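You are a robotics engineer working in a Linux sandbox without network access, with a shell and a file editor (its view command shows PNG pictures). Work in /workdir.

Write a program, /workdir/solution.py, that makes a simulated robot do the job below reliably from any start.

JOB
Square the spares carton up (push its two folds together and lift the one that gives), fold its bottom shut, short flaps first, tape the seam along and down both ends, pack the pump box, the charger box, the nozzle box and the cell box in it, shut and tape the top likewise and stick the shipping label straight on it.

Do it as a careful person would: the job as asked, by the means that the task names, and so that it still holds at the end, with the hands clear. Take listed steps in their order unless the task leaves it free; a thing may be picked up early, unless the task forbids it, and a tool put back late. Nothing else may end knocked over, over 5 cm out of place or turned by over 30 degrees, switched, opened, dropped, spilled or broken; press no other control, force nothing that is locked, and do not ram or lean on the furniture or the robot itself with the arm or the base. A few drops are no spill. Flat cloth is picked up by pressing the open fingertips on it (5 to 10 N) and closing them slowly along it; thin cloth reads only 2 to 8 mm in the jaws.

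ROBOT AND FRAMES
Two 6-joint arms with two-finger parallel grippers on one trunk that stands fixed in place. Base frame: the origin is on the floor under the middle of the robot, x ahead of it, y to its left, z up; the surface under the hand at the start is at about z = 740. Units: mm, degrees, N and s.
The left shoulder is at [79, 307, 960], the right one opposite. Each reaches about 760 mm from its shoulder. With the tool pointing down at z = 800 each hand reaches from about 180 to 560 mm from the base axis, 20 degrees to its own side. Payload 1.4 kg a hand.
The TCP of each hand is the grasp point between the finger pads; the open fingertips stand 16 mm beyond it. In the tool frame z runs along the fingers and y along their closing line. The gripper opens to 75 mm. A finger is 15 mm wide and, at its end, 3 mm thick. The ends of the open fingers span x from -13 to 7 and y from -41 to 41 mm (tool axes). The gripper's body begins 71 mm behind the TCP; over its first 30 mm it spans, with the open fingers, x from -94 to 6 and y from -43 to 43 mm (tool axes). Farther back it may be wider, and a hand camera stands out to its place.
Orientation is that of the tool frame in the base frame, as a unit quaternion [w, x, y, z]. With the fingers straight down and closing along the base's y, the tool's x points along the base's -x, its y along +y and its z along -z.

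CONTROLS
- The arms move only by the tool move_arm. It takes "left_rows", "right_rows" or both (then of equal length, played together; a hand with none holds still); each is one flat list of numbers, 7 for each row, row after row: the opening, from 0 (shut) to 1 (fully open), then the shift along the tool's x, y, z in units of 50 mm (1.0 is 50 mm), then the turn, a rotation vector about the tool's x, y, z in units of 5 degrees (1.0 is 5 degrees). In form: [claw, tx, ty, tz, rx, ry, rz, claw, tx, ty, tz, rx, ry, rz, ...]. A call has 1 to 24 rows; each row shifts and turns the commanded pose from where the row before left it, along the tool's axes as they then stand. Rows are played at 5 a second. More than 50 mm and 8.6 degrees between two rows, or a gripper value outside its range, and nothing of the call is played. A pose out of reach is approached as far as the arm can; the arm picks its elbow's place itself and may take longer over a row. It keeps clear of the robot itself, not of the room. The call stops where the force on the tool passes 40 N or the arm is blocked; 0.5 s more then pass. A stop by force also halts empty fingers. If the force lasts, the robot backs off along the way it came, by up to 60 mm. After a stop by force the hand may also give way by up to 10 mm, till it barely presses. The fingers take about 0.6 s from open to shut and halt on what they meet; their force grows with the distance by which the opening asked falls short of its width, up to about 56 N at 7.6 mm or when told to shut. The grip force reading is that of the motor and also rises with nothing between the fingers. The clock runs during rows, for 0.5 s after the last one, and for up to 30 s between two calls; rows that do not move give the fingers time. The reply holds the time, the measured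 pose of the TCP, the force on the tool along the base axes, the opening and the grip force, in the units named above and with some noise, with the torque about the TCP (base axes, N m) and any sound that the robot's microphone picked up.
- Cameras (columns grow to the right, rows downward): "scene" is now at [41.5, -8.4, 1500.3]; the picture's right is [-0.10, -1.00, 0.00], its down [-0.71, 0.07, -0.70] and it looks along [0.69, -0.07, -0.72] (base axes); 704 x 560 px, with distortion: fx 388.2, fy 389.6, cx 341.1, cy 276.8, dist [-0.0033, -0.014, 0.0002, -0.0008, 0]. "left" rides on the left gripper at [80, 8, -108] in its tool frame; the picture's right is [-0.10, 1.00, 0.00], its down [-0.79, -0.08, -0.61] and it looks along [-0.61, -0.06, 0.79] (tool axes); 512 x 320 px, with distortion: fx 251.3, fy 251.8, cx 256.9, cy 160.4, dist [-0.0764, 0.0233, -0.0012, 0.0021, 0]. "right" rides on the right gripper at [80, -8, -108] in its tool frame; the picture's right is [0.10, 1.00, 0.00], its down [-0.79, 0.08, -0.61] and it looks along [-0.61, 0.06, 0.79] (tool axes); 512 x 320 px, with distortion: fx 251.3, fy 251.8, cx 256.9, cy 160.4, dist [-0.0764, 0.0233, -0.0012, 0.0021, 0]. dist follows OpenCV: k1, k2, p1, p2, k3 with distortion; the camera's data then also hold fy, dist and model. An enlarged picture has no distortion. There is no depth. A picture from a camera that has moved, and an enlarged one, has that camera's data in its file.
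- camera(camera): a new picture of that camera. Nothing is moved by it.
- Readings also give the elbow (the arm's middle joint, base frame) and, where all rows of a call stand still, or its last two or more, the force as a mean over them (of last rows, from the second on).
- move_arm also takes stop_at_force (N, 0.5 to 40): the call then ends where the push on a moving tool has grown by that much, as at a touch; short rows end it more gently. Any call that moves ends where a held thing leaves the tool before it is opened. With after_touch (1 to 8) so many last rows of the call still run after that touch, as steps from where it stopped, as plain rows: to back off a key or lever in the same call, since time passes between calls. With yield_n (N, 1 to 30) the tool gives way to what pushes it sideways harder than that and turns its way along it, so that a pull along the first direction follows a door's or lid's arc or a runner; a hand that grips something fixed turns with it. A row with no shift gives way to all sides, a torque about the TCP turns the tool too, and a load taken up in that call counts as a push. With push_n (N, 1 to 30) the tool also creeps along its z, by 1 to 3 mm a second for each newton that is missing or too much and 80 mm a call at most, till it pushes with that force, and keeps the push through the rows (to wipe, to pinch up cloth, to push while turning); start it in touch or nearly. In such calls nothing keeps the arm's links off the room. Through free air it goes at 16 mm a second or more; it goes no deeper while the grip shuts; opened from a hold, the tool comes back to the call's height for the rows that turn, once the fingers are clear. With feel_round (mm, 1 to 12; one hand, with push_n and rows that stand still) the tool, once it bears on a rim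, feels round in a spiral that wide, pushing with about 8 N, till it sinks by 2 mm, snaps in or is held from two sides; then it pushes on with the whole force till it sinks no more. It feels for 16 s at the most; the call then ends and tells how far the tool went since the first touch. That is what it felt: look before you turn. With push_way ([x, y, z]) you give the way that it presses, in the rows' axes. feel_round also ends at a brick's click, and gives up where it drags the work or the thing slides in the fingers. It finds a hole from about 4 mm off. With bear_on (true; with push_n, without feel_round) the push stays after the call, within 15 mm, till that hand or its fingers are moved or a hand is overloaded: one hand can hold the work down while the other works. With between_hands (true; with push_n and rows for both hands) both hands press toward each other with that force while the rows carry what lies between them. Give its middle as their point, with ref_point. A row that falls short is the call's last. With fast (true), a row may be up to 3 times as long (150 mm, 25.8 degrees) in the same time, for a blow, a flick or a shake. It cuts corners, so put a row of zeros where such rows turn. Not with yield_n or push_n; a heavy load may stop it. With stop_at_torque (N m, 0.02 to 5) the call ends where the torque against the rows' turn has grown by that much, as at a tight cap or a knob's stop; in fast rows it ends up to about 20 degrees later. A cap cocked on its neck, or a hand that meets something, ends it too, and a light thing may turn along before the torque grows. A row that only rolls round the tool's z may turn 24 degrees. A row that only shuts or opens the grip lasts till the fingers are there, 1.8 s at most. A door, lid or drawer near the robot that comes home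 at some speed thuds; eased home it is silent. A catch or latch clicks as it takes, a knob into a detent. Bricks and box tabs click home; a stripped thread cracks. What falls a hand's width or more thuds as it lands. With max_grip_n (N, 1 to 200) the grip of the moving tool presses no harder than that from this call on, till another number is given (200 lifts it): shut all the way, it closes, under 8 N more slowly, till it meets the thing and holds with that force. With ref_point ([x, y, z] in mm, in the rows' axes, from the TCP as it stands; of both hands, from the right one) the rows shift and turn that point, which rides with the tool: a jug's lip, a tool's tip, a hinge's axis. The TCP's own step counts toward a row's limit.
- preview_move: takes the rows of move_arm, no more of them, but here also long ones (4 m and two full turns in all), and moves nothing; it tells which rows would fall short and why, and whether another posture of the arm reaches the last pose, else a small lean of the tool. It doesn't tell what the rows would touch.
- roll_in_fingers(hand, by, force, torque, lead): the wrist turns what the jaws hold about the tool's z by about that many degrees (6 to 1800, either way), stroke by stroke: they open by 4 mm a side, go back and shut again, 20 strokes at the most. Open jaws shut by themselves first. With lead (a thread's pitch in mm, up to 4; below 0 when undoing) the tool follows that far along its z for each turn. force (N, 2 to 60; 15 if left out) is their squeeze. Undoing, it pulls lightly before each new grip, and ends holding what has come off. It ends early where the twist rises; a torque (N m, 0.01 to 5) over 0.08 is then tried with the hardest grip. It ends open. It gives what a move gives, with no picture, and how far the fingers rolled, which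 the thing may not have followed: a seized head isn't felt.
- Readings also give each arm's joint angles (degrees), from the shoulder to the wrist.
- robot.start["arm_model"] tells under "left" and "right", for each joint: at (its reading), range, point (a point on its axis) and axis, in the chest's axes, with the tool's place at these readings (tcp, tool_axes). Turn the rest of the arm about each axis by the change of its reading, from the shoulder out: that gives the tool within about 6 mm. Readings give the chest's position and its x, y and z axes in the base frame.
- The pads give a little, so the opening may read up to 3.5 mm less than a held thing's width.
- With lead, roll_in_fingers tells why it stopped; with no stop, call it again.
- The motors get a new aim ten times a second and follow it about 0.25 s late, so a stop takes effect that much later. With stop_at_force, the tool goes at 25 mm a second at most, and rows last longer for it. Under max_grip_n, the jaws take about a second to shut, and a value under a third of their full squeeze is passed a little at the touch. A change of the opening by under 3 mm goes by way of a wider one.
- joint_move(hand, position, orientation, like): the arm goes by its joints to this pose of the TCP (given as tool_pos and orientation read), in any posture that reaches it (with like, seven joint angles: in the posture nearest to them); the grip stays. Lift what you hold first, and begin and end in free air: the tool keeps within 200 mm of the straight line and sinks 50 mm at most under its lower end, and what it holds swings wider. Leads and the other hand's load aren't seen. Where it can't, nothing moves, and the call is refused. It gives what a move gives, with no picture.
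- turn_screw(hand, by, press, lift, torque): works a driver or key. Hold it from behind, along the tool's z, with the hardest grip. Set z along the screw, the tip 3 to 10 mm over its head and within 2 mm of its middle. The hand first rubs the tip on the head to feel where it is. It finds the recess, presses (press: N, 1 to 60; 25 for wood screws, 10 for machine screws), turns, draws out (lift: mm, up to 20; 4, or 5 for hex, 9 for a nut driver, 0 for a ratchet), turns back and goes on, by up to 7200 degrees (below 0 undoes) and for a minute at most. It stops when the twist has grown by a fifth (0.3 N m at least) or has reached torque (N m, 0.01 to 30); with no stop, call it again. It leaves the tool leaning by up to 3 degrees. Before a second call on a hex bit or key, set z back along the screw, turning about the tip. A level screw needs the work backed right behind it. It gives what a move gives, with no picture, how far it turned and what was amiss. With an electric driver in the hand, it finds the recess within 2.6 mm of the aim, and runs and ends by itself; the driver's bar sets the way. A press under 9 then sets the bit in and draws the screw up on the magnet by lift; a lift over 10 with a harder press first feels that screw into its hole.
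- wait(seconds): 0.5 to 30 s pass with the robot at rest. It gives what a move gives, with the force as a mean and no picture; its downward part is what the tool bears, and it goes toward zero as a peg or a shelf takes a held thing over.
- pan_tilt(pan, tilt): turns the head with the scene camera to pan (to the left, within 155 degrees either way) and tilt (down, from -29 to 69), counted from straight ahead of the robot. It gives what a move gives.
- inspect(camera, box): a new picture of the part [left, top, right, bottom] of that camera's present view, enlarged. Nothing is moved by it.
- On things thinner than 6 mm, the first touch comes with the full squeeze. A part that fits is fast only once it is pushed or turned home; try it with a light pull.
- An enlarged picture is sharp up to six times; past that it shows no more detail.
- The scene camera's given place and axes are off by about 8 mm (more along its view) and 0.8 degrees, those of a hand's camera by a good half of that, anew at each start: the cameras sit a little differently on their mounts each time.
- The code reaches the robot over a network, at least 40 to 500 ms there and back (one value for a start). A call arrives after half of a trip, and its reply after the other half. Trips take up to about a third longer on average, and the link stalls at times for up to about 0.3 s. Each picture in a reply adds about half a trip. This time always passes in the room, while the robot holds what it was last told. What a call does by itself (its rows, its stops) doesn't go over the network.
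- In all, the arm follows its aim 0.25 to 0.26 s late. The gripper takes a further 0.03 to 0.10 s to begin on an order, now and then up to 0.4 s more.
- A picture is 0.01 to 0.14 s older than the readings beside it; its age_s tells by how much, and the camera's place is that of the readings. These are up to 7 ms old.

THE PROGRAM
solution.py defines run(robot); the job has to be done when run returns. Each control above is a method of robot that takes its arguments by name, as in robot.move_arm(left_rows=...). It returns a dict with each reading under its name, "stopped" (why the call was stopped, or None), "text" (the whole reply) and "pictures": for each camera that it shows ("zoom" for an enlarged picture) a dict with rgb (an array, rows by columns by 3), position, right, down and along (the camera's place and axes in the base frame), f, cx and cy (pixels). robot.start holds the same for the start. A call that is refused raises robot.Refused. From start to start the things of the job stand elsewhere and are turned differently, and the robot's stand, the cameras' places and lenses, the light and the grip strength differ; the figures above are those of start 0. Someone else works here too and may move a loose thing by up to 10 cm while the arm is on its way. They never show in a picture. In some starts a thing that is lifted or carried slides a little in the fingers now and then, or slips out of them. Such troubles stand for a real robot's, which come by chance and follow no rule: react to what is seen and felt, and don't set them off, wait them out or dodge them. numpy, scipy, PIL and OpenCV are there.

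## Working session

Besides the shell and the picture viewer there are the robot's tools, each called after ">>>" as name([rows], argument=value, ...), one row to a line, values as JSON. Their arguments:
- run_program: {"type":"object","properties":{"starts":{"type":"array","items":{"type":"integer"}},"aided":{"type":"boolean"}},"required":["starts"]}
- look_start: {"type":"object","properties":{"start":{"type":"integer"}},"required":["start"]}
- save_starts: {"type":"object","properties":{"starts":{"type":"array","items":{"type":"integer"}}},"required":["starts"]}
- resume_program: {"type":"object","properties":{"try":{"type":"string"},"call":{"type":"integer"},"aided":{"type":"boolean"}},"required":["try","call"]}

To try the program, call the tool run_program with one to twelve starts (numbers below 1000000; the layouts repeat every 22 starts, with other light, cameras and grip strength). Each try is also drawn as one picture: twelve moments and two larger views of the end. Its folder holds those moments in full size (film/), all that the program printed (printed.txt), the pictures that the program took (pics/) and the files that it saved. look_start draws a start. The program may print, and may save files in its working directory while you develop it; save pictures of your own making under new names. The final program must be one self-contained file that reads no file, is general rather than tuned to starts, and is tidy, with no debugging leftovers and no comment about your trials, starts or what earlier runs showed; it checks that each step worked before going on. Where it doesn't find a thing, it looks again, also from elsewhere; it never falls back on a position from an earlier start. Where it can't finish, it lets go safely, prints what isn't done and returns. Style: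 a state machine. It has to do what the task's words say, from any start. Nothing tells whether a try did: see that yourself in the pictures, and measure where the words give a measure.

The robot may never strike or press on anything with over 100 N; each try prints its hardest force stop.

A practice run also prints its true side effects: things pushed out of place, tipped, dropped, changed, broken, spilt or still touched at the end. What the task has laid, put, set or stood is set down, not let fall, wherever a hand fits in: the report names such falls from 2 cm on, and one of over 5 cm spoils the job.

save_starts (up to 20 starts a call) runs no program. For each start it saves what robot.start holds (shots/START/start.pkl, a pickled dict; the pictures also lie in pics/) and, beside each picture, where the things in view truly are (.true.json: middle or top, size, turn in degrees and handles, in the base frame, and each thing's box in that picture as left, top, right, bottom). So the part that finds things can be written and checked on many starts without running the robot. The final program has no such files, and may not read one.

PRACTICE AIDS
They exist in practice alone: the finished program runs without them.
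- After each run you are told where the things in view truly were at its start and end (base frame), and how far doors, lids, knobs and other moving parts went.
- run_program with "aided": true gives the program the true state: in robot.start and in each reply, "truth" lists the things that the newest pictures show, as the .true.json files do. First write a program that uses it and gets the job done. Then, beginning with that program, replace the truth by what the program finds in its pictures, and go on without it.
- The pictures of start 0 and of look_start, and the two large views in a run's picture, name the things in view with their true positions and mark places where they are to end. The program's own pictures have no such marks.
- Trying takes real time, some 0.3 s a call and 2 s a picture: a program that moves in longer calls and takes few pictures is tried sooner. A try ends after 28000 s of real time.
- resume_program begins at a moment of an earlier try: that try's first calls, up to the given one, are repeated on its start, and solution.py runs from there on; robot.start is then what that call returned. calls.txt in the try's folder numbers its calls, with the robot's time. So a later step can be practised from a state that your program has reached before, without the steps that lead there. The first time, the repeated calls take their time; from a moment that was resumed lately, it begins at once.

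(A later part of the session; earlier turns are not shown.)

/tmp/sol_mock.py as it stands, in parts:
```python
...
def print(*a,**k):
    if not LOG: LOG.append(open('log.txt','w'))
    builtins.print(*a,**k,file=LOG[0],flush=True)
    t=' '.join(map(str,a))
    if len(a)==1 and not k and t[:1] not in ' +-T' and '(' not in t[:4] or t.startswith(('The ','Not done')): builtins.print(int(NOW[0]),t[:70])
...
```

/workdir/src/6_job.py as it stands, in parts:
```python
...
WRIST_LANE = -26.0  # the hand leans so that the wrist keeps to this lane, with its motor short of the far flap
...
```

>>> run_program(starts=[6,100,101,102,103,0,1,3,4,5], aided=true)

```text
start 6: the program ran to its end; ended at 1519 s after 817 calls; force stops 0; side effects: none; picture: runs/085_start6/film.png
truly, at the start (base frame, mm): spares carton middle [518.0, -122.0, 742.0], turned -94.0 degrees; pump box middle [439.0, 80.0, 757.0], turned 39.0 degrees; spares carton inside top [474.0, -120.0, 828.0], turned -94.0 degrees; charger box middle [633.0, 194.0, 757.0], turned -26.0 degrees; nozzle box middle [587.0, 93.0, 754.0], turned 65.0 degrees; cell box middle [483.0, 203.0, 751.0], turned 35.0 degrees; shipping label middle [745.0, 181.0, 815.0], turned -97.0 degrees; spares carton left bottom flap middle [431.0, -82.0, 749.0], turned to 0.0 degrees (shut 90.0, open 0.0); spares carton front bottom flap middle [425.0, -116.0, 742.0], turned to 0.0 degrees (shut 90.0, open 0.0); folded teal t-shirt middle [407.0, 446.0, 769.0], turned -89.0 degrees; folded teal t-shirt middle [415.0, 437.0, 749.0], turned -91.0 degrees; spares carton back bottom flap middle [414.0, -286.0, 752.0], turned to 0.0 degrees (shut 90.0, open 0.0); spares carton left wall middle [521.0, -87.0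, 749.0], turned to 2.0 degrees (shut 90.0, open 0.0); spares carton back wall middle [508.0, -292.0, 752.0], turned to 178.0 degrees (shut 90.0, open 0.0); spares carton left top flap middle [610.0, -93.0, 749.0], turned to 0.0 degrees (shut 90.0, open 0.0); spares carton front top flap middle [612.0, -128.0, 742.0], turned to 0.0 degrees (shut 90.0, open 0.0)
truly, at the end (base frame, mm): spares carton middle [523.0, -143.0, 792.0], turned -87.0 degrees; pump box middle [504.0, -144.0, 764.0], turned -87.0 degrees; nozzle box middle [555.0, 107.0, 762.0], turned 68.0 degrees; cell box middle [577.0, 199.0, 751.0], turned -30.0 degrees; shipping label middle [745.0, 181.0, 815.0], turned -97.0 degrees; folded teal t-shirt middle [407.0, 446.0, 769.0], turned -89.0 degrees; red tape gun middle [475.0, -531.0, 769.0], turned 60.0 degrees; folded teal t-shirt middle [415.0, 437.0, 749.0], turned -91.0 degrees
truly, parts that move: spares carton left bottom flap turns from 90 (shut) to 0 (open) degrees: 0 at the start, 0 to 154.5 on the way, 89.8 at the end; spares carton front bottom flap turns from 90 (shut) to 0 (open) degrees: 0 at the start, -0.1 to 90.4 on the way, 90 at the end; spares carton back bottom flap turns from 90 (shut) to 0 (open) degrees: 0 at the start, 0 to 90.3 on the way, 90 at the end; spares carton left wall turns from 90 (shut) to 0 (open) degrees: 2 at the start, 2 to 135 on the way, 88.9 at the end; spares carton back wall turns from 90 (shut) to 0 (open) degrees: 178 at the start, 45 to 178 on the way, 91.1 at the end; spares carton left top flap turns from 90 (shut) to 0 (open) degrees: 0 at the start, -1.3 to 1.8 on the way, 1 at the end; spares carton front top flap turns from 90 (shut) to 0 (open) degrees: 0 at the start, -0.8 to 3.5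 on the way, 0.6 at the end; spares carton back top flap turns from 90 (shut) to 0 (open) degrees: 0 at the start, -2 to 2 on the way, 0.7 at the end
265 pop_open: the gun is in the way
1455 pack: the cell is in the way
1484 pack: the cell is in the way
1512 pack: no way to bring the nozzle box nearer
1512 pack: no way to bring the nozzle box nearer
1512 pack: no way to bring the nozzle box nearer
1512 pack: no way to bring the nozzle box nearer
1512 pack: no way to bring the nozzle box nearer
1512 HALT

start 100: the program ran to its end; ended at 2210 s after 1089 calls; force stops 0; side effects: none; picture: runs/085_start100/film.png
truly, at the start (base frame, mm): spares carton middle [497.0, -66.0, 742.0], turned -93.0 degrees; pump box middle [363.0, 169.0, 757.0], turned -81.0 degrees; spares carton inside top [453.0, -64.0, 828.0], turned -93.0 degrees; charger box middle [581.0, 155.0, 757.0], turned 156.0 degrees; nozzle box middle [454.0, 225.0, 754.0], turned 50.0 degrees; cell box middle [429.0, 115.0, 751.0], turned -75.0 degrees; shipping label middle [714.0, 208.0, 815.0], turned -80.0 degrees; folded teal t-shirt middle [357.0, 496.0, 769.0], turned -89.0 degrees; folded teal t-shirt middle [365.0, 487.0, 749.0], turned -91.0 degrees; spares carton front bottom flap middle [404.0, -61.0, 742.0], turned to 0.0 degrees (shut 90.0, open 0.0); spares carton left bottom flap middle [409.0, -26.0, 749.0], turned to 0.0 degrees (shut 90.0, open 0.0); spares carton back bottom flap middle [396.0, -231.0, 752.0], turned to 0.0 degrees (shut 90.0, open 0.0); spares carton left wall middle [499.0, -30.0, 749.0], turned to 2.0 degrees (shut 90.0, open 0.0); spares carton back wall middle [490.0, -235.0, 752.0], turned to 178.0 degrees (shut 90.0, open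 0.0); spares carton left top flap middle [589.0, -34.0, 749.0], turned to 0.0 degrees (shut 90.0, open 0.0); spares carton front top flap middle [591.0, -70.0, 742.0], turned to 0.0 degrees (shut 90.0, open 0.0)
truly, at the end (base frame, mm): spares carton middle [490.0, -112.0, 792.0], turned -59.0 degrees; pump box middle [471.0, -121.0, 764.0], turned -60.0 degrees; nozzle box middle [420.0, -152.0, 757.0], turned -60.0 degrees; cell box middle [416.0, -150.0, 782.0], turned -60.0 degrees; shipping label middle [448.0, -140.0, 845.0], turned -150.0 degrees; folded teal t-shirt middle [357.0, 496.0, 769.0], turned -89.0 degrees; folded teal t-shirt middle [365.0, 487.0, 749.0], turned -91.0 degrees
truly, parts that move: spares carton front bottom flap turns from 90 (shut) to 0 (open) degrees: 0 at the start, 0 to 90.3 on the way, 90 at the end; spares carton left bottom flap turns from 90 (shut) to 0 (open) degrees: 0 at the start, 0 to 158.8 on the way, 89.7 at the end; spares carton back bottom flap turns from 90 (shut) to 0 (open) degrees: 0 at the start, 0 to 90.4 on the way, 90 at the end; spares carton left wall turns from 90 (shut) to 0 (open) degrees: 2 at the start, 2 to 135 on the way, 91 at the end; spares carton back wall turns from 90 (shut) to 0 (open) degrees: 178 at the start, 45 to 178 on the way, 89 at the end; spares carton left top flap turns from 90 (shut) to 0 (open) degrees: 0 at the start, 0 to 153.7 on the way, 92.2 at the end; spares carton front top flap turns from 90 (shut) to 0 (open) degrees: 0 at the start, -0.3 to 90.4 on the way, 90.4 at the end; spares carton back top flap turns from 90 (shut) to 0 (open) degrees: 0 at the start, -1.4 to 90.4 on the way, 89.9 at the end
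1121 stand: the cell is in the way
1593 pack: what a hand held has slipped from it
2208 The job is done.

start 101: the program ran to its end; ended at 2096 s after 1073 calls; force stops 0; side effects: none; picture: runs/085_start101/film.png
truly, at the start (base frame, mm): spares carton middle [475.0, -150.0, 742.0], turned -90.0 degrees; pump box middle [458.0, 46.0, 757.0], turned -168.0 degrees; spares carton inside top [430.0, -150.0, 828.0], turned -90.0 degrees; charger box middle [600.0, 108.0, 757.0], turned -92.0 degrees; nozzle box middle [491.0, 140.0, 754.0], turned -174.0 degrees; cell box middle [398.0, 154.0, 751.0], turned 172.0 degrees; shipping label middle [715.0, 60.0, 815.0], turned -90.0 degrees; spares carton front bottom flap middle [381.0, -150.0, 742.0], turned to 0.0 degrees (shut 90.0, open 0.0); spares carton left bottom flap middle [385.0, -115.0, 749.0], turned to 0.0 degrees (shut 90.0, open 0.0); folded teal t-shirt middle [357.0, 396.0, 769.0], turned -89.0 degrees; folded teal t-shirt middle [365.0, 387.0, 749.0], turned -91.0 degrees; spares carton back bottom flap middle [381.0, -320.0, 752.0], turned to 0.0 degrees (shut 90.0, open 0.0); spares carton left wall middle [475.0, -115.0, 749.0], turned to 2.0 degrees (shut 90.0, open 0.0); spares carton back wall middle [475.0, -320.0, 752.0], turned to 178.0 degrees (shut 90.0, open 0.0); spares carton left top flap middle [565.0, -115.0, 749.0], turned to 0.0 degrees (shut 90.0, open 0.0); spares carton front top flap middle [569.0, -150.0, 742.0], turned to 0.0 degrees (shut 90.0, open 0.0)
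truly, at the end (base frame, mm): spares carton middle [510.0, -105.0, 792.0], turned -56.0 degrees; pump box middle [493.0, -116.0, 764.0], turned 123.0 degrees; charger box middle [387.0, -184.0, 764.0], turned 122.0 degrees; nozzle box middle [441.0, -148.0, 757.0], turned 122.0 degrees; cell box middle [441.0, -148.0, 782.0], turned -59.0 degrees; shipping label middle [471.0, -130.0, 845.0], turned -146.0 degrees; folded teal t-shirt middle [357.0, 396.0, 769.0], turned -89.0 degrees; folded teal t-shirt middle [365.0, 387.0, 749.0], turned -91.0 degrees
truly, parts that move: spares carton front bottom flap turns from 90 (shut) to 0 (open) degrees: 0 at the start, 0 to 90.3 on the way, 90 at the end; spares carton left bottom flap turns from 90 (shut) to 0 (open) degrees: 0 at the start, 0 to 153.5 on the way, 89.7 at the end; spares carton back bottom flap turns from 90 (shut) to 0 (open) degrees: 0 at the start, 0 to 90.3 on the way, 89.9 at the end; spares carton left wall turns from 90 (shut) to 0 (open) degrees: 2 at the start, 2 to 135 on the way, 91.4 at the end; spares carton back wall turns from 90 (shut) to 0 (open) degrees: 178 at the start, 45 to 178 on the way, 88.6 at the end; spares carton left top flap turns from 90 (shut) to 0 (open) degrees: 0 at the start, 0 to 153 on the way, 89.9 at the end; spares carton front top flap turns from 90 (shut) to 0 (open) degrees: 0 at the start, 0 to 90.3 on the way, 90.2 at the end; spares carton back top flap turns from 90 (shut) to 0 (open) degrees: 0 at the start, -1.9 to 90.3 on the way, 89.8 at the end
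288 pop_open: the pump is in the way
1045 stand: the cell is in the way
2094 The job is done.

start 102: the program ran to its end; ended at 2383 s after 1075 calls; force stops 0; side effects: none; picture: runs/085_start102/film.png
truly, at the start (base frame, mm): spares carton middle [475.0, -150.0, 742.0], turned -90.0 degrees; pump box middle [415.0, 69.0, 757.0], turned -79.0 degrees; spares carton inside top [430.0, -150.0, 828.0], turned -90.0 degrees; charger box middle [602.0, 46.0, 757.0], turned 127.0 degrees; nozzle box middle [491.0, 30.0, 754.0], turned 74.0 degrees; cell box middle [488.0, 152.0, 751.0], turned 69.0 degrees; shipping label middle [715.0, 60.0, 815.0], turned -90.0 degrees; spares carton left bottom flap middle [385.0, -115.0, 749.0], turned to 0.0 degrees (shut 90.0, open 0.0); spares carton front bottom flap middle [381.0, -150.0, 742.0], turned to 0.0 degrees (shut 90.0, open 0.0); spares carton left wall middle [475.0, -115.0, 749.0], turned to 2.0 degrees (shut 90.0, open 0.0); spares carton back bottom flap middle [381.0, -320.0, 752.0], turned to 0.0 degrees (shut 90.0, open 0.0); folded teal t-shirt middle [357.0, 396.0, 769.0], turned -89.0 degrees; folded teal t-shirt middle [365.0, 387.0, 749.0], turned -91.0 degrees; spares carton back wall middle [475.0, -320.0, 752.0], turned to 178.0 degrees (shut 90.0, open 0.0); spares carton left top flap middle [565.0, -115.0, 749.0], turned to 0.0 degrees (shut 90.0, open 0.0); spares carton front top flap middle [569.0, -150.0, 742.0], turned to 0.0 degrees (shut 90.0, open 0.0)
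truly, at the end (base frame, mm): spares carton middle [496.0, -116.0, 792.0], turned -59.0 degrees; pump box middle [475.0, -124.0, 764.0], turned -59.0 degrees; spares carton inside top [421.0, -160.0, 748.0], turned -59.0 degrees; charger box middle [369.0, -186.0, 764.0], turned 120.0 degrees; nozzle box middle [425.0, -154.0, 757.0], turned 120.0 degrees; cell box middle [424.0, -155.0, 782.0], turned 121.0 degrees; shipping label middle [459.0, -141.0, 845.0], turned -149.0 degrees; folded teal t-shirt middle [357.0, 396.0, 769.0], turned -89.0 degrees; folded teal t-shirt middle [365.0, 387.0, 749.0], turned -91.0 degrees
truly, parts that move: spares carton left bottom flap turns from 90 (shut) to 0 (open) degrees: 0 at the start, 0 to 154.9 on the way, 89.7 at the end; spares carton front bottom flap turns from 90 (shut) to 0 (open) degrees: 0 at the start, -1.5 to 90.3 on the way, 90 at the end; spares carton left wall turns from 90 (shut) to 0 (open) degrees: 2 at the start, 2 to 135 on the way, 92 at the end; spares carton back bottom flap turns from 90 (shut) to 0 (open) degrees: 0 at the start, -1.7 to 90.3 on the way, 89.9 at the end; spares carton back wall turns from 90 (shut) to 0 (open) degrees: 178 at the start, 45 to 178 on the way, 88 at the end; spares carton left top flap turns from 90 (shut) to 0 (open) degrees: 0 at the start, 0 to 152.3 on the way, 90.4 at the end; spares carton front top flap turns from 90 (shut) to 0 (open) degrees: 0 at the start, 0 to 90.3 on the way, 90.3 at the end; spares carton back top flap turns from 90 (shut) to 0 (open) degrees: 0 at the start, -1.7 to 90.3 on the way, 89.8 at the end
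330 pop_open: the pump is in the way
1691 pack: what a hand held has slipped from it
2380 The job is done.

start 103: the program ran to its end; ended at 2107 s after 1047 calls; force stops 0; side effects: none; picture: runs/085_start103/film.png
truly, at the start (base frame, mm): spares carton middle [475.0, -200.0, 742.0], turned -90.0 degrees; pump box middle [365.0, 12.0, 757.0], turned -88.0 degrees; spares carton inside top [430.0, -200.0, 828.0], turned -90.0 degrees; charger box middle [568.0, 108.0, 757.0], turned 78.0 degrees; nozzle box middle [623.0, 2.0, 754.0], turned -68.0 degrees; cell box middle [437.0, 34.0, 751.0], turned 118.0 degrees; shipping label middle [715.0, 10.0, 815.0], turned -90.0 degrees; folded teal t-shirt middle [357.0, 346.0, 769.0], turned -89.0 degrees; folded teal t-shirt middle [365.0, 337.0, 749.0], turned -91.0 degrees; spares carton left bottom flap middle [385.0, -165.0, 749.0], turned to 0.0 degrees (shut 90.0, open 0.0); spares carton front bottom flap middle [381.0, -200.0, 742.0], turned to 0.0 degrees (shut 90.0, open 0.0); spares carton left wall middle [475.0, -165.0, 749.0], turned to 2.0 degrees (shut 90.0, open 0.0); spares carton back bottom flap middle [381.0, -370.0, 752.0], turned to 0.0 degrees (shut 90.0, open 0.0); spares carton back wall middle [475.0, -370.0, 752.0], turned to 178.0 degrees (shut 90.0, open 0.0); spares carton left top flap middle [565.0, -165.0, 749.0], turned to 0.0 degrees (shut 90.0, open 0.0); spares carton front top flap middle [569.0, -200.0, 742.0], turned to 0.0 degrees (shut 90.0, open 0.0)
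truly, at the end (base frame, mm): spares carton middle [506.0, -147.0, 792.0], turned -57.0 degrees; pump box middle [489.0, -157.0, 764.0], turned -57.0 degrees; charger box middle [386.0, -226.0, 764.0], turned 123.0 degrees; nozzle box middle [437.0, -189.0, 757.0], turned -58.0 degrees; cell box middle [436.0, -189.0, 782.0], turned 121.0 degrees; shipping label middle [469.0, -177.0, 845.0], turned -146.0 degrees; folded teal t-shirt middle [357.0, 346.0, 769.0], turned -89.0 degrees; folded teal t-shirt middle [365.0, 337.0, 749.0], turned -91.0 degrees
truly, parts that move: spares carton left bottom flap turns from 90 (shut) to 0 (open) degrees: 0 at the start, 0 to 161.4 on the way, 89.7 at the end; spares carton front bottom flap turns from 90 (shut) to 0 (open) degrees: 0 at the start, -3.6 to 90.4 on the way, 90 at the end; spares carton left wall turns from 90 (shut) to 0 (open) degrees: 2 at the start, 2 to 135 on the way, 91.8 at the end; spares carton back bottom flap turns from 90 (shut) to 0 (open) degrees: 0 at the start, -4.3 to 90.4 on the way, 90 at the end; spares carton back wall turns from 90 (shut) to 0 (open) degrees: 178 at the start, 45 to 178 on the way, 88.2 at the end; spares carton left top flap turns from 90 (shut) to 0 (open) degrees: 0 at the start, 0 to 156.6 on the way, 89.9 at the end; spares carton front top flap turns from 90 (shut) to 0 (open) degrees: 0 at the start, -1.7 to 90.3 on the way, 90.2 at the end; spares carton back top flap turns from 90 (shut) to 0 (open) degrees: 0 at the start, -1.4 to 90.3 on the way, 89.8 at the end
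1435 pack: the nozzle is not between the fingers
2105 The job is done.

start 0: the program ran to its end; ended at 1283 s after 668 calls; force stops 0; side effects: sp carton back bottom is still touched; sp gun is still touched; picture: runs/085_start0/film.png
truly, at the start (base frame, mm): spares carton middle [475.0, -250.0, 742.0], turned -90.0 degrees; pump box middle [453.0, 39.0, 757.0], turned 179.0 degrees; spares carton inside top [430.0, -250.0, 828.0], turned -90.0 degrees; charger box middle [632.0, 42.0, 757.0], turned -110.0 degrees; nozzle box middle [601.0, -76.0, 754.0], turned -162.0 degrees; cell box middle [438.0, -69.0, 751.0], turned 41.0 degrees; shipping label middle [715.0, -40.0, 815.0], turned -90.0 degrees; folded teal t-shirt middle [357.0, 296.0, 769.0], turned -89.0 degrees; spares carton left bottom flap middle [385.0, -215.0, 749.0], turned to 0.0 degrees (shut 90.0, open 0.0); spares carton front bottom flap middle [381.0, -250.0, 742.0], turned to 0.0 degrees (shut 90.0, open 0.0); folded teal t-shirt middle [365.0, 287.0, 749.0], turned -91.0 degrees; spares carton left wall middle [475.0, -215.0, 749.0], turned to 2.0 degrees (shut 90.0, open 0.0); spares carton back bottom flap middle [381.0, -420.0, 752.0], turned to 0.0 degrees (shut 90.0, open 0.0); spares carton back wall middle [475.0, -420.0, 752.0], turned to 178.0 degrees (shut 90.0, open 0.0); spares carton left top flap middle [565.0, -215.0, 749.0], turned to 0.0 degrees (shut 90.0, open 0.0); spares carton front top flap middle [569.0, -250.0, 742.0], turned to 0.0 degrees (shut 90.0, open 0.0)
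truly, at the end (base frame, mm): spares carton middle [338.0, -307.0, 876.0], turned -62.0 degrees; pump box middle [453.0, 39.0, 757.0], turned 179.0 degrees; spares carton inside top [414.0, -266.0, 921.0], turned -62.0 degrees; charger box middle [632.0, 42.0, 757.0], turned -110.0 degrees; nozzle box middle [601.0, -76.0, 754.0], turned -162.0 degrees; cell box middle [438.0, -69.0, 751.0], turned 41.0 degrees; shipping label middle [715.0, -40.0, 815.0], turned -90.0 degrees; red tape gun middle [306.0, -74.0, 1070.0], turned -62.0 degrees; spares carton left bottom flap middle [377.0, -200.0, 921.0], turned to 92.8 degrees (shut 90.0, open 0.0); spares carton left wall middle [358.0, -162.0, 876.0], turned to 87.7 degrees (shut 90.0, open 0.0); spares carton back bottom flap middle [456.0, -251.0, 927.0], turned to 90.3 degrees (shut 90.0, open 0.0); spares carton back wall middle [494.0, -231.0, 876.0], turned to 92.3 degrees (shut 90.0, open 0.0); spares carton front bottom flap middle [376.0, -287.0, 927.0], turned to 90.3 degrees (shut 90.0, open 0.0); spares carton left top flap middle [358.0, -162.0, 786.0], turned to -0.0 degrees (shut 90.0, open 0.0); spares carton right bottom flap middle [454.0, -338.0, 922.0], turned to 91.7 degrees (shut 90.0, open 0.0); spares carton right wall middle [473.0, -376.0, 876.0], turned to 87.7 degrees (shut 90.0, open 0.0)
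truly, parts that move: spares carton left bottom flap turns from 90 (shut) to 0 (open) degrees: 0 at the start, 0 to 155.9 on the way, 92.8 at the end; spares carton front bottom flap turns from 90 (shut) to 0 (open) degrees: 0 at the start, 0 to 90.3 on the way, 90.3 at the end; spares carton left wall turns from 90 (shut) to 0 (open) degrees: 2 at the start, 2 to 135 on the way, 87.7 at the end; spares carton back bottom flap turns from 90 (shut) to 0 (open) degrees: 0 at the start, 0 to 90.4 on the way, 90.3 at the end; spares carton back wall turns from 90 (shut) to 0 (open) degrees: 178 at the start, 45 to 178 on the way, 92.3 at the end; spares carton left top flap turns from 90 (shut) to 0 (open) degrees: 0 at the start, 0 to 0 on the way, -0 at the end; spares carton front top flap turns from 90 (shut) to 0 (open) degrees: 0 at the start, -1.1 to 2.6 on the way, 2.5 at the end; spares carton back top flap turns from 90 (shut) to 0 (open) degrees: 0 at the start, -1.1 to 8.3 on the way, 0.2 at the end
844 tape: stopped in row 20 (left hand): the arm was blocked (hand on some
880 the seam is not taped all along
970 tape: stopped in row 20 (left hand): the arm was blocked (hand on some
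1006 the seam is not taped all along
1059 tape: stopped in row 20 (left hand): the arm was blocked (hand on some
1094 the seam is not taped all along
1144 tape: stopped in row 19 (left hand): the arm was blocked (hand on some
1180 the seam is not taped all along
1282 tape: a pose was out of reach
1282 HALT

start 1: the program ran to its end; ended at 963 s after 453 calls; force stops 0; side effects: none; picture: runs/085_start1/film.png
truly, at the start (base frame, mm): spares carton middle [366.0, -72.0, 742.0], turned -78.0 degrees; pump box middle [389.0, 134.0, 757.0], turned 94.0 degrees; spares carton inside top [322.0, -82.0, 828.0], turned -78.0 degrees; charger box middle [487.0, 114.0, 757.0], turned -169.0 degrees; nozzle box middle [482.0, 202.0, 754.0], turned 139.0 degrees; cell box middle [303.0, 222.0, 751.0], turned 156.0 degrees; shipping label middle [683.0, 115.0, 815.0], turned -83.0 degrees; spares carton left wall middle [358.0, -38.0, 749.0], turned to 2.0 degrees (shut 90.0, open 0.0); spares carton left bottom flap middle [271.0, -57.0, 749.0], turned to 0.0 degrees (shut 90.0, open 0.0); spares carton front bottom flap middle [274.0, -92.0, 742.0], turned to 0.0 degrees (shut 90.0, open 0.0); spares carton left top flap middle [446.0, -19.0, 749.0], turned to 0.0 degrees (shut 90.0, open 0.0); spares carton front top flap middle [458.0, -53.0, 742.0], turned to 0.0 degrees (shut 90.0, open 0.0); spares carton back wall middle [402.0, -238.0, 752.0], turned to 178.0 degrees (shut 90.0, open 0.0); spares carton back bottom flap middle [310.0, -258.0, 752.0], turned to 0.0 degrees (shut 90.0, open 0.0); spares carton back top flap middle [494.0, -219.0, 752.0], turned to 0.0 degrees (shut 90.0, open 0.0); folded teal t-shirt middle [307.0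, 446.0, 769.0], turned -89.0 degrees
truly, at the end (base frame, mm): spares carton middle [363.0, -42.0, 742.0], turned -79.0 degrees; pump box middle [387.0, 141.0, 757.0], turned 95.0 degrees; spares carton inside top [319.0, -51.0, 828.0], turned -79.0 degrees; charger box middle [488.0, 127.0, 757.0], turned 179.0 degrees; nozzle box middle [482.0, 202.0, 754.0], turned 139.0 degrees; cell box middle [303.0, 222.0, 751.0], turned 156.0 degrees; shipping label middle [683.0, 115.0, 815.0], turned -83.0 degrees; folded teal t-shirt middle [307.0, 446.0, 769.0], turned -89.0 degrees; folded teal t-shirt middle [315.0, 437.0, 749.0], turned -91.0 degrees
truly, parts that move: spares carton left wall turns from 90 (shut) to 0 (open) degrees: 2 at the start, 2 to 2.1 on the way, 2 at the end; spares carton left bottom flap turns from 90 (shut) to 0 (open) degrees: 0 at the start, 0 to 0.3 on the way, 0.2 at the end; spares carton front bottom flap turns from 90 (shut) to 0 (open) degrees: 0 at the start, 0 to 0.3 on the way, 0.1 at the end; spares carton left top flap turns from 90 (shut) to 0 (open) degrees: 0 at the start, 0 to 0.5 on the way, 0.3 at the end; spares carton front top flap turns from 90 (shut) to 0 (open) degrees: 0 at the start, -0.2 to 0.3 on the way, 0.1 at the end; spares carton back wall turns from 90 (shut) to 0 (open) degrees: 178 at the start, 178 to 178 on the way, 178 at the end; spares carton back bottom flap turns from 90 (shut) to 0 (open) degrees: 0 at the start, 0 to 0.5 on the way, 0.2 at the end; spares carton back top flap turns from 90 (shut) to 0 (open) degrees: 0 at the start, 0 to 0.6 on the way, 0.1 at the end
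962 too many square

start 3: the program ran to its end; ended at 2357 s after 1034 calls; force stops 0; side effects: none; picture: runs/085_start3/film.png
truly, at the start (base frame, mm): spares carton middle [475.0, -200.0, 742.0], turned -90.0 degrees; pump box middle [365.0, 12.0, 757.0], turned -88.0 degrees; spares carton inside top [430.0, -200.0, 828.0], turned -90.0 degrees; charger box middle [609.0, 28.0, 757.0], turned 12.0 degrees; nozzle box middle [499.0, 85.0, 754.0], turned 136.0 degrees; cell box middle [581.0, 108.0, 751.0], turned 103.0 degrees; shipping label middle [715.0, 10.0, 815.0], turned -90.0 degrees; folded teal t-shirt middle [357.0, 346.0, 769.0], turned -89.0 degrees; folded teal t-shirt middle [365.0, 337.0, 749.0], turned -91.0 degrees; spares carton front bottom flap middle [381.0, -200.0, 742.0], turned to 0.0 degrees (shut 90.0, open 0.0); spares carton left bottom flap middle [385.0, -165.0, 749.0], turned to 0.0 degrees (shut 90.0, open 0.0); spares carton back bottom flap middle [381.0, -370.0, 752.0], turned to 0.0 degrees (shut 90.0, open 0.0); spares carton left wall middle [475.0, -165.0, 749.0], turned to 2.0 degrees (shut 90.0, open 0.0); spares carton back wall middle [475.0, -370.0, 752.0], turned to 178.0 degrees (shut 90.0, open 0.0); spares carton left top flap middle [565.0, -165.0, 749.0], turned to 0.0 degrees (shut 90.0, open 0.0); spares carton front top flap middle [569.0, -200.0, 742.0], turned to 0.0 degrees (shut 90.0, open 0.0)
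truly, at the end (base frame, mm): spares carton middle [511.0, -100.0, 792.0], turned -58.0 degrees; pump box middle [494.0, -110.0, 764.0], turned -58.0 degrees; charger box middle [382.0, -169.0, 764.0], turned -61.0 degrees; nozzle box middle [442.0, -139.0, 757.0], turned 121.0 degrees; cell box middle [440.0, -140.0, 782.0], turned 120.0 degrees; shipping label middle [715.0, 10.0, 815.0], turned -90.0 degrees; folded teal t-shirt middle [357.0, 346.0, 769.0], turned -89.0 degrees; folded teal t-shirt middle [365.0, 337.0, 749.0], turned -91.0 degrees
truly, parts that move: spares carton front bottom flap turns from 90 (shut) to 0 (open) degrees: 0 at the start, 0 to 90.4 on the way, 90 at the end; spares carton left bottom flap turns from 90 (shut) to 0 (open) degrees: 0 at the start, 0 to 158.5 on the way, 89.7 at the end; spares carton back bottom flap turns from 90 (shut) to 0 (open) degrees: 0 at the start, 0 to 90.4 on the way, 90 at the end; spares carton left wall turns from 90 (shut) to 0 (open) degrees: 2 at the start, 2 to 135 on the way, 91.9 at the end; spares carton back wall turns from 90 (shut) to 0 (open) degrees: 178 at the start, 45 to 178 on the way, 88.1 at the end; spares carton left top flap turns from 90 (shut) to 0 (open) degrees: 0 at the start, 0 to 153.9 on the way, 91.9 at the end; spares carton front top flap turns from 90 (shut) to 0 (open) degrees: 0 at the start, -0.3 to 90.4 on the way, 90.3 at the end; spares carton back top flap turns from 90 (shut) to 0 (open) degrees: 0 at the start, -1.1 to 90.4 on the way, 90.1 at the end
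411 raise_walls: the pump is in the way
1716 pack: the nozzle is not between the fingers
2349 fetch_label: the label is out of reach
2349 fetch_label: the label is out of reach
2349 fetch_label: the label is out of reach
2349 fetch_label: the label is out of reach
2349 HALT

start 4: the program ran to its end; ended at 881 s after 427 calls; force stops 1, the hardest at 41 N; side effects: none; picture: runs/085_start4/film.png
truly, at the start (base frame, mm): spares carton middle [346.0, -161.0, 742.0], turned -79.0 degrees; pump box middle [272.0, 39.0, 757.0], turned -68.0 degrees; spares carton inside top [302.0, -169.0, 828.0], turned -79.0 degrees; charger box middle [419.0, 122.0, 757.0], turned -94.0 degrees; nozzle box middle [417.0, 27.0, 754.0], turned 23.0 degrees; cell box middle [304.0, 132.0, 751.0], turned 8.0 degrees; shipping label middle [610.0, 112.0, 815.0], turned -112.0 degrees; spares carton back wall middle [377.0, -328.0, 752.0], turned to 178.0 degrees (shut 90.0, open 0.0); spares carton left wall middle [339.0, -127.0, 749.0], turned to 2.0 degrees (shut 90.0, open 0.0); spares carton back bottom flap middle [285.0, -345.0, 752.0], turned to 0.0 degrees (shut 90.0, open 0.0); spares carton front bottom flap middle [254.0, -178.0, 742.0], turned to 0.0 degrees (shut 90.0, open 0.0); spares carton left bottom flap middle [251.0, -143.0, 749.0], turned to 0.0 degrees (shut 90.0, open 0.0); spares carton back top flap middle [469.0, -311.0, 752.0], turned to 0.0 degrees (shut 90.0, open 0.0); spares carton front top flap middle [438.0, -144.0, 742.0], turned to 0.0 degrees (shut 90.0, open 0.0); spares carton left top flap middle [428.0, -110.0, 749.0], turned to 0.0 degrees (shut 90.0, open 0.0); carton leaflet middle [635.0, -226.0, 873.0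], turned -91.0 degrees
truly, at the end (base frame, mm): spares carton middle [330.0, -105.0, 742.0], turned -86.0 degrees; pump box middle [262.0, 97.0, 757.0], turned -73.0 degrees; spares carton inside top [285.0, -108.0, 828.0], turned -86.0 degrees; charger box middle [412.0, 148.0, 757.0], turned -87.0 degrees; nozzle box middle [423.0, 88.0, 762.0], turned -3.0 degrees; cell box middle [305.0, 132.0, 751.0], turned 8.0 degrees; shipping label middle [610.0, 112.0, 815.0], turned -112.0 degrees; folded teal t-shirt middle [257.0, 396.0, 769.0], turned -89.0 degrees; folded teal t-shirt middle [265.0, 387.0, 749.0], turned -91.0 degrees; spares carton right bottom flap middle [256.0, -315.0, 760.0], turned to -0.1 degrees (shut 90.0, open 0.0); spares carton back bottom flap middle [249.0, -277.0, 782.0], turned to 0.4 degrees (shut 90.0, open 0.0); red tape gun middle [489.0, -546.0, 769.0], turned 39.0 degrees
truly, parts that move: spares carton back wall turns from 90 (shut) to 0 (open) degrees: 178 at the start, 128.4 to 178 on the way, 167.5 at the end; spares carton left wall turns from 90 (shut) to 0 (open) degrees: 2 at the start, 2 to 51.6 on the way, 12.5 at the end; spares carton back bottom flap turns from 90 (shut) to 0 (open) degrees: 0 at the start, 0 to 0.4 on the way, 0.4 at the end; spares carton front bottom flap turns from 90 (shut) to 0 (open) degrees: 0 at the start, 0 to 0.6 on the way, 0.2 at the end; spares carton left bottom flap turns from 90 (shut) to 0 (open) degrees: 0 at the start, 0 to 0.2 on the way, 0.1 at the end; spares carton back top flap turns from 90 (shut) to 0 (open) degrees: 0 at the start, 0 to 0.4 on the way, 0.3 at the end; spares carton front top flap turns from 90 (shut) to 0 (open) degrees: 0 at the start, 0 to 0.6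 on the way, 0.1 at the end; spares carton left top flap turns from 90 (shut) to 0 (open) degrees: 0 at the start, 0 to 0.4 on the way, 0.3 at the end
334 pop_open: the gun is in the way
443 pop_open: the gun is in the way
562 pop_open: stopped in row 4 (left hand): the force on the tool passed i
567 the left arm did not come clear: a pose was out of reach
627 raise_walls: the nozzle is in the way
656 raise_walls: the nozzle is not between the fingers
778 raise_walls: the nozzle is in the way
807 raise_walls: the nozzle is not between the fingers
881 too many square

start 5: the program ran to its end; ended at 2105 s after 1042 calls; force stops 0; side effects: none; picture: runs/085_start5/film.png
truly, at the start (base frame, mm): spares carton middle [476.0, -155.0, 742.0], turned -78.0 degrees; pump box middle [446.0, 77.0, 757.0], turned -155.0 degrees; spares carton inside top [433.0, -165.0, 828.0], turned -78.0 degrees; charger box middle [613.0, 42.0, 757.0], turned -143.0 degrees; nozzle box middle [620.0, 143.0, 754.0], turned -100.0 degrees; cell box middle [541.0, 159.0, 751.0], turned -22.0 degrees; shipping label middle [789.0, 113.0, 815.0], turned -88.0 degrees; spares carton left bottom flap middle [381.0, -140.0, 749.0], turned to 0.0 degrees (shut 90.0, open 0.0); spares carton front bottom flap middle [385.0, -175.0, 742.0], turned to 0.0 degrees (shut 90.0, open 0.0); spares carton left wall middle [469.0, -121.0, 749.0], turned to 2.0 degrees (shut 90.0, open 0.0); spares carton back bottom flap middle [421.0, -341.0, 752.0], turned to 0.0 degrees (shut 90.0, open 0.0); folded teal t-shirt middle [407.0, 396.0, 769.0], turned -89.0 degrees; folded teal t-shirt middle [415.0, 387.0, 749.0], turned -91.0 degrees; spares carton left top flap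 middle [557.0, -101.0, 749.0], turned to 0.0 degrees (shut 90.0, open 0.0); spares carton back wall middle [513.0, -321.0, 752.0], turned to 178.0 degrees (shut 90.0, open 0.0); spares carton front top flap middle [568.0, -135.0, 742.0], turned to 0.0 degrees (shut 90.0, open 0.0)
truly, at the end (base frame, mm): spares carton middle [520.0, -96.0, 792.0], turned -50.0 degrees; pump box middle [505.0, -112.0, 764.0], turned 129.0 degrees; spares carton inside top [454.0, -152.0, 748.0], turned -50.0 degrees; charger box middle [411.0, -193.0, 764.0], turned 130.0 degrees; nozzle box middle [457.0, -149.0, 757.0], turned -50.0 degrees; cell box middle [458.0, -151.0, 782.0], turned -50.0 degrees; shipping label middle [789.0, 113.0, 815.0], turned -88.0 degrees; folded teal t-shirt middle [407.0, 396.0, 769.0], turned -89.0 degrees; folded teal t-shirt middle [415.0, 387.0, 749.0], turned -91.0 degrees
truly, parts that move: spares carton left bottom flap turns from 90 (shut) to 0 (open) degrees: 0 at the start, 0 to 156.1 on the way, 89.7 at the end; spares carton front bottom flap turns from 90 (shut) to 0 (open) degrees: 0 at the start, 0 to 90.4 on the way, 90 at the end; spares carton left wall turns from 90 (shut) to 0 (open) degrees: 2 at the start, 2 to 135 on the way, 90.3 at the end; spares carton back bottom flap turns from 90 (shut) to 0 (open) degrees: 0 at the start, 0 to 90.5 on the way, 90 at the end; spares carton left top flap turns from 90 (shut) to 0 (open) degrees: 0 at the start, 0 to 152.7 on the way, 91.2 at the end; spares carton back wall turns from 90 (shut) to 0 (open) degrees: 178 at the start, 45 to 178 on the way, 89.7 at the end; spares carton front top flap turns from 90 (shut) to 0 (open) degrees: 0 at the start, 0 to 90.4 on the way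, 90.4 at the end; spares carton back top flap turns from 90 (shut) to 0 (open) degrees: 0 at the start, -1.5 to 90.4 on the way, 90.1 at the end
804 fetch_gun: stopped in row 13 (right hand): the arm was blocked (hand o
835 fetch_gun: a pose was out of reach
2101 fetch_label: the label is out of reach
2101 fetch_label: the label is out of reach
2101 fetch_label: the label is out of reach
2101 HALT
```

```bash
cd /workdir
f() { sed 's/lag [0-9]*\/[0-9]*\//J/g' | cut -c1-200; }; grep -A9 "== pop_open" runs/085_start1/log.txt | grep -v "pop 0 [69]\|table\|pop 36\|^--" | f | head -24; echo; grep -A9 "== pop_open" runs/085_start4/log.txt | grep -v "pop 0 [69]\|table\|pop 36\|^--\|ferry\|grip\|load" | f | head -30
```

```text
== pop_open 335
  plan pop l 0.44 (-40,46)-(-40,46) r 2.12 (86,55)-(86,55)
    pop 0 3.0 l tip[345.3  42.7 743.4] F[ 2.  -4.2 -3.5] J2 r tip[ 426.8 -360.4  744.1] F[-0.6  2.6  0. ] J2 [366.0, -72.0, 742.0] y-78 t0 
    pop 0 12.0 l tip[341.4  41.7 740.9] F[  3.2 -11.8  -7. ] J5 r tip[ 425.4 -356.4  744.3] F[-2.3 10.6  0.3] J8 [365.0, -71.0, 742.0] y-78 t0 
    pop 30 11.9 l tip[342.8  42.2 741.3] F[  3.3 -11.7  -7.2] J5 r tip[ 430.2 -347.   821. ] F[-3.4 11.6 -0.3] J9 [366.0, -69.0, 764.0] y-77 t11 
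    pop 42 12.5 l tip[342.8  43.1 740.7] F[ 2.8 -9.6 -5.9] J4 r tip[ 431.9 -338.8  850. ] F[-3.1 11.9 -2.3] J9 [366.0, -67.0, 773.0] y-76 t15 
== pop_open 413
  plan pop l 0.42 (-41,46)-(-41,46) r 2.20 (82,50)-(82,50)
    pop 0 3.0 l tip[343.9  46.1 741.1] F[ 1.  -2.8 -0.8] J2 r tip[ 426.  -357.4  745. ] F[-0.5  2.7 -0.2] J2 [365.0, -69.0, 742.0] y-78 t0 
    pop 0 12.0 l tip[342.2  44.9 740.9] F[  2.6 -11.1  -5.8] J5 r tip[ 424.6 -354.4  745.4] F[-2.4 10.9  0. ] J8 [364.0, -68.0, 742.0] y-78 t0 
    pop 30 12.0 l tip[341.8  45.2 740.8] F[  2.3 -11.4  -5.9] J6 r tip[ 430.4 -345.   821. ] F[-3.4 11.7 -0.4] J9 [366.0, -66.0, 764.0] y-77 t11 
    pop 42 12.5 l tip[342.3  46.3 740.7] F[ 2.1 -9.5 -5.2] J5 r tip[ 431.5 -337.2  848.8] F[-3.2 12.  -2. ] J9 [366.0, -64.0, 772.0] y-76 t15 
== pop_open 482
  plan pop l 0.40 (-41,46)-(-41,46) r 1.61 (101,60)-(101,60)
    pop 0 3.0 l tip[344.   48.7 742.6] F[ 1.2 -3.2 -1.7] J2 r tip[ 424.6 -353.6  742.8] F[-0.6  2.4  0.1] J2 [364.0, -66.0, 742.0] y-78 t0 
    pop 0 12.0 l tip[342.9  47.2 742.5] F[  2.6 -11.6  -6.3] J6 r tip[ 423.7 -351.   743. ] F[-2.6 10.7  0.6] J9 [364.0, -66.0, 742.0] y-78 t0 
    pop 30 12.2 l tip[342.1  48.6 740.6] F[  2.1 -10.9  -5.3] J6 r tip[ 426.4 -341.6  819.7] F[-2.6 12.  -0.6] J10 [364.0, -64.0, 764.0] y-77 t11 
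    pop 42 12.6 l tip[343.1  49.  741. ] F[ 1.8 -8.9 -4.4] J5 r tip[ 426.4 -334.7  846.1] F[-2.4 12.4 -1.5] J11 [364.0, -62.0, 772.0] y-77 t15 
== pop_open 550
  plan pop l 0.40 (-41,46)-(-41,46) r 1.68 (93,56)-(93,56)
    pop 0 3.0 l tip[343.5  52.6 740.7] F[ 0.2 -2.2  0.4] J2 r tip[ 423.2 -351.2  742.4] F[-0.8  2.5  0.5] J3 [363.0, -63.0, 742.0] y-78 t0 
    pop 0 12.0 l tip[342.5  50.9 741.2] F[  1.9 -10.7  -4.9] J6 r tip[ 423.1 -348.   743.7] F[-2.4 10.8  0.2] J9 [363.0, -63.0, 742.0] y-78 t0 
    pop 30 11.8 l tip[342.3  51.8 740.7] F[  2.1 -10.7  -5.2] J6 r tip[ 423.6 -338.9  819.5] F[-3.  11.6 -0.4] J9 [363.0, -61.0, 764.0] y-78 t11 
    pop 42 12.7 l tip[342.4  52.5 740.6] F[ 1.8 -8.8 -4.3] J5 r tip[ 427.8 -330.7  847.1] F[-3.  12.4 -1.7] J10 [364.0, -58.0, 772.0] y-77 t15 

== pop_open 334
  plan pop l 3.66 (-79,67)-(-79,67) r 19.60 (58,43)-(58,43)
pop_open: the gun is in the way
== pop_open 378
  plan pop l 3.66 (-79,67)-(-79,67) r 3.94 (55,39)-(55,39)
    pop 0 3.0 l tip[322.6 -42.  745.9] F[ 0.3 -2.8 -1.4] J2 r tip[ 392.  -447.3  746.9] F[ 0.1  3.2 -0.8] J2 [345.0, -160.0, 742.0] y-79 t0 
    pop 0 12.0 l tip[322.3 -43.8 746.1] F[  2.2 -11.3  -6.5] J10 r tip[ 391.  -443.7  746.5] F[-1.6 11.4 -0.3] J11 [345.0, -160.0, 742.0] y-79 t0 
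    pop 30 12.8 l tip[322.3 -43.  745.8] F[  2.2 -11.5  -6.8] J11 r tip[ 389.6 -435.4  825.1] F[-2.  12.5 -1.9] J12 [345.0, -158.0, 765.0] y-79 t11 
    pop 42 12.6 l tip[321.8 -41.1 744.8] F[ 1.8 -9.4 -5.6] J9 r tip[ 393.3 -426.5  854. ] F[-1.6 12.2 -2.9] J11 [346.0, -155.0, 773.0] y-79 t15 
== pop_open 443
  plan pop l 1.91 (-57,54)-(-57,54) r 8.65 (60,37)-(60,37)
pop_open: the gun is in the way
== pop_open 478
  plan pop l 4.05 (-91,67)-(-91,67) r 5.51 (60,37)-(60,37)
    pop 0 3.0 l tip[322.1 -38.5 749.2] F[ 0.4 -3.4 -2.4] J3 r tip[ 397.4 -442.1  746.1] F[-0.4  3.  -0.1] J3 [346.0, -156.0, 742.0] y-79 t0 
    pop 0 12.0 l tip[323.3 -41.5 750.1] F[  2.  -11.6  -7.2] J10 r tip[ 395.3 -439.   746.6] F[-1.6 11.3 -0.4] J10 [345.0, -155.0, 742.0] y-79 t0 
    pop 30 -0.5 l tip[345.4 -86.  766.2] F[-0.1  0.1 -0.1] J0 r tip[ 361.7 -368.5  838.7] F[ 0.4 -0.5  0.1] J1 [330.0, -101.0, 742.0] y-81 t0 
== square 535
== pop_open 535
  plan pop l 0.85 (-48,49)-(-48,49) r 2.88 (60,52)-(60,52)
    pop 0 3.0 l tip[317.4  50.8 741.4] F[ 10.  -21.5 -27.1] J8 r tip[ 381.2 -377.7  746.6] F[ 0.1  2.1 -0.7] J1 [328.0, -91.0, 742.0] y-82 t0 
  !! stop 562.5 stopped in row 4 (left hand): the force on the tool passed its limit at 41  [-1.7, 1.3, 1.8] [2.8, -3.5, -2.5]
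pop_open: stopped in row 4 (left hand): the force on the tool passed its limit at 41 N (the readings are from after the stop); the commanded pose is now the measured one
  !! left hand out of reach, approached as far as the arm can: row 4 (row 4: the arm would meet the robot's body; short by 8.0 mm and 1.0 degrees)
the left arm did not come clear: a pose was out of reach
== square 574
  missing ['carton']
== pop_open 574
  plan pop l 0.87 (-62,54)-(-62,54) r 1.85 (88,56)-(88,56)
    pop 0 3.0 l tip[313.   45.7 742.7] F[ 0.3 -2.5 -0.5] J2 r tip[ 353.5 -362.9  744.2] F[-0.1  2.5 -0.4] J2 [326.0, -74.0, 742.0] y-83 t0 
```

```bash
cd /workdir && f() { sed 's/lag [0-9]*\/[0-9]*\//J/g' | cut -c1-170; }; for s in 1 4 100 101 102 103 0 3 5 6; do echo "-- $s"; grep -h "plan pop\|    table \|pop 0 12\|pop 30" runs/085_start$s/log.txt | python3 -c "
import sys,re
o=''
for l in sys.stdin:
    if 'plan' in l: p=re.findall(r'\((-?\d+),(\d+)\)-',l);o='L%s R%s'%tuple(','.join(x) for x in p)
    elif 'table' in l: lv=[float(x) for x in l.split()[1:3]]
    elif 'pop 0 12' in l:
        t=[[float(x) for x in m.split()] for m in re.findall(r'tip\[([^\]]*)\]',l)];yaw=re.findall(r' y(-?\d+)',l)[0]
        o+=' yaw %s lev %s  zl %.1f zr %.1f span %.1f'%(yaw,lv,t[0][2]-lv[0]-740,t[1][2]-lv[1]-740,((t[0][0]-t[1][0])**2+(t[0][1]-t[1][1])**2)**.5)
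    else: print(o,'POP' if 'lw=' in l else 'no')
"; done; grep -B3 -A3 "stop 562" runs/085_start4/log.txt | f | head -5; awk '$2>540 && $2<564' runs/085_start4/calls.txt | tr '\n' ';'
```

```text
-- 1
L-40,46 R86,55 yaw -78 lev [-2.3, 0.4]  zl 3.2 zr 3.9 span 406.9 no
L-41,46 R82,50 yaw -78 lev [-2.4, 0.9]  zl 3.3 zr 4.5 span 407.7 no
L-41,46 R101,60 yaw -78 lev [-2.2, -0.5]  zl 4.7 zr 3.5 span 406.3 no
L-41,46 R93,56 yaw -78 lev [-2.7, -0.1]  zl 3.9 zr 3.8 span 407.0 no
L-41,46 R88,51 yaw -78 lev [-2.1, 0.5]  zl 2.9 zr 3.1 span 406.8 no
L-45,49 R101,60 yaw -78 lev [-2.7, -0.7]  zl 3.4 zr 4.0 span 406.5 no
L-41,46 R101,56 yaw -78 lev [-2.6, -0.1]  zl 2.9 zr 3.4 span 406.8 no
L-41,46 R94,52 yaw -78 lev [-2.3, 0.4]  zl 2.7 zr 2.7 span 407.2 no
L-41,46 R100,60 yaw -79 lev [-2.6, -0.6]  zl 3.5 zr 3.7 span 407.1 no
-- 4
L-79,67 R55,39 yaw -79 lev [-0.1, 2.5]  zl 6.2 zr 4.0 span 405.8 no
L-91,67 R60,37 yaw -79 lev [0.6, 3.0]  zl 9.5 zr 3.6 span 404.0 no
L-62,54 R88,56 yaw -83 lev [-1.2, -0.1]  zl 3.2 zr 4.4 span 407.2 POP
L-41,49 R82,51 yaw -83 lev [-1.5, 0.3]  zl 5.8 zr 4.7 span 405.6 POP
L-61,54 R96,60 yaw -83 lev [-1.2, -0.6]  zl 3.6 zr 8.2 span 402.9 POP
L-59,52 R77,55 yaw -86 lev [-0.8, 0.7]  zl 4.0 zr 6.4 span 406.3 POP
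-- 100
L-59,63 R50,46 yaw -92 lev [-0.2, 2.3]  zl 2.7 zr 3.5 span 405.0 POP
-- 101
L-74,55 R52,46 yaw -90 lev [-0.8, 1.8]  zl 3.8 zr 4.1 span 405.2 POP
-- 102
L-34,49 R57,49 yaw -90 lev [0.1, 1.1]  zl 3.8 zr 4.2 span 403.8 no
L-34,49 R57,43 yaw -90 lev [-0.4, 1.3]  zl 4.2 zr 4.4 span 404.5 POP
-- 103
L-67,54 R45,39 yaw -90 lev [1.0, 2.1]  zl 4.8 zr 2.5 span 405.4 POP
-- 0
L-57,56 R45,39 yaw -90 lev [0.7, 3.8]  zl 5.9 zr 2.9 span 405.1 POP
-- 3
L-68,54 R51,46 yaw -90 lev [0.6, 1.6]  zl 3.3 zr 2.2 span 405.7 POP
-- 5
L-36,43 R61,43 yaw -77 lev [1.8, 3.1]  zl 5.1 zr 3.5 span 406.4 POP
-- 6
L-70,65 R44,43 yaw -94 lev [-0.7, 1.4]  zl 3.6 zr 3.0 span 404.6 no
L-70,65 R49,40 yaw -93 lev [-0.0, 1.4]  zl 2.7 zr 3.1 span 405.0 POP
  plan pop l 0.85 (-48,49)-(-48,49) r 2.88 (60,52)-(60,52)
    table -1.6 1.4 l[ 2.3 -4.1 -7.2] r[ 0.8  1.2 -3.8] [329.0, -99.0, 742.0] y-81 t0 
    pop 0 3.0 l tip[317.4  50.8 741.4] F[ 10.  -21.5 -27.1] J8 r tip[ 381.2 -377.7  746.6] F[ 0.1  2.1 -0.7] J1 [328.0, -91.0, 742.0] y-82 t0 
  !! stop 562.5 stopped in row 4 (left hand): the force on the tool passed its limit at 41  [-1.7, 1.3, 1.8] [2.8, -3.5, -2.5]
pop_open: stopped in row 4 (left hand): the force on the tool passed its limit at 41 N (the readings are from after the stop); the commanded pose is now the measured one
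281 545.2 s move_arm;282 545.5 s inspect;283 550.2 s move_arm;284 550.6 s inspect;285 552.3 s move_arm;286 555.2 s move_arm;287 557.0 s move_arm;288 558.9 s move_arm;289 560.8 s move_arm;290 562.5 s move_arm;291 563.5 s joint_move;
```

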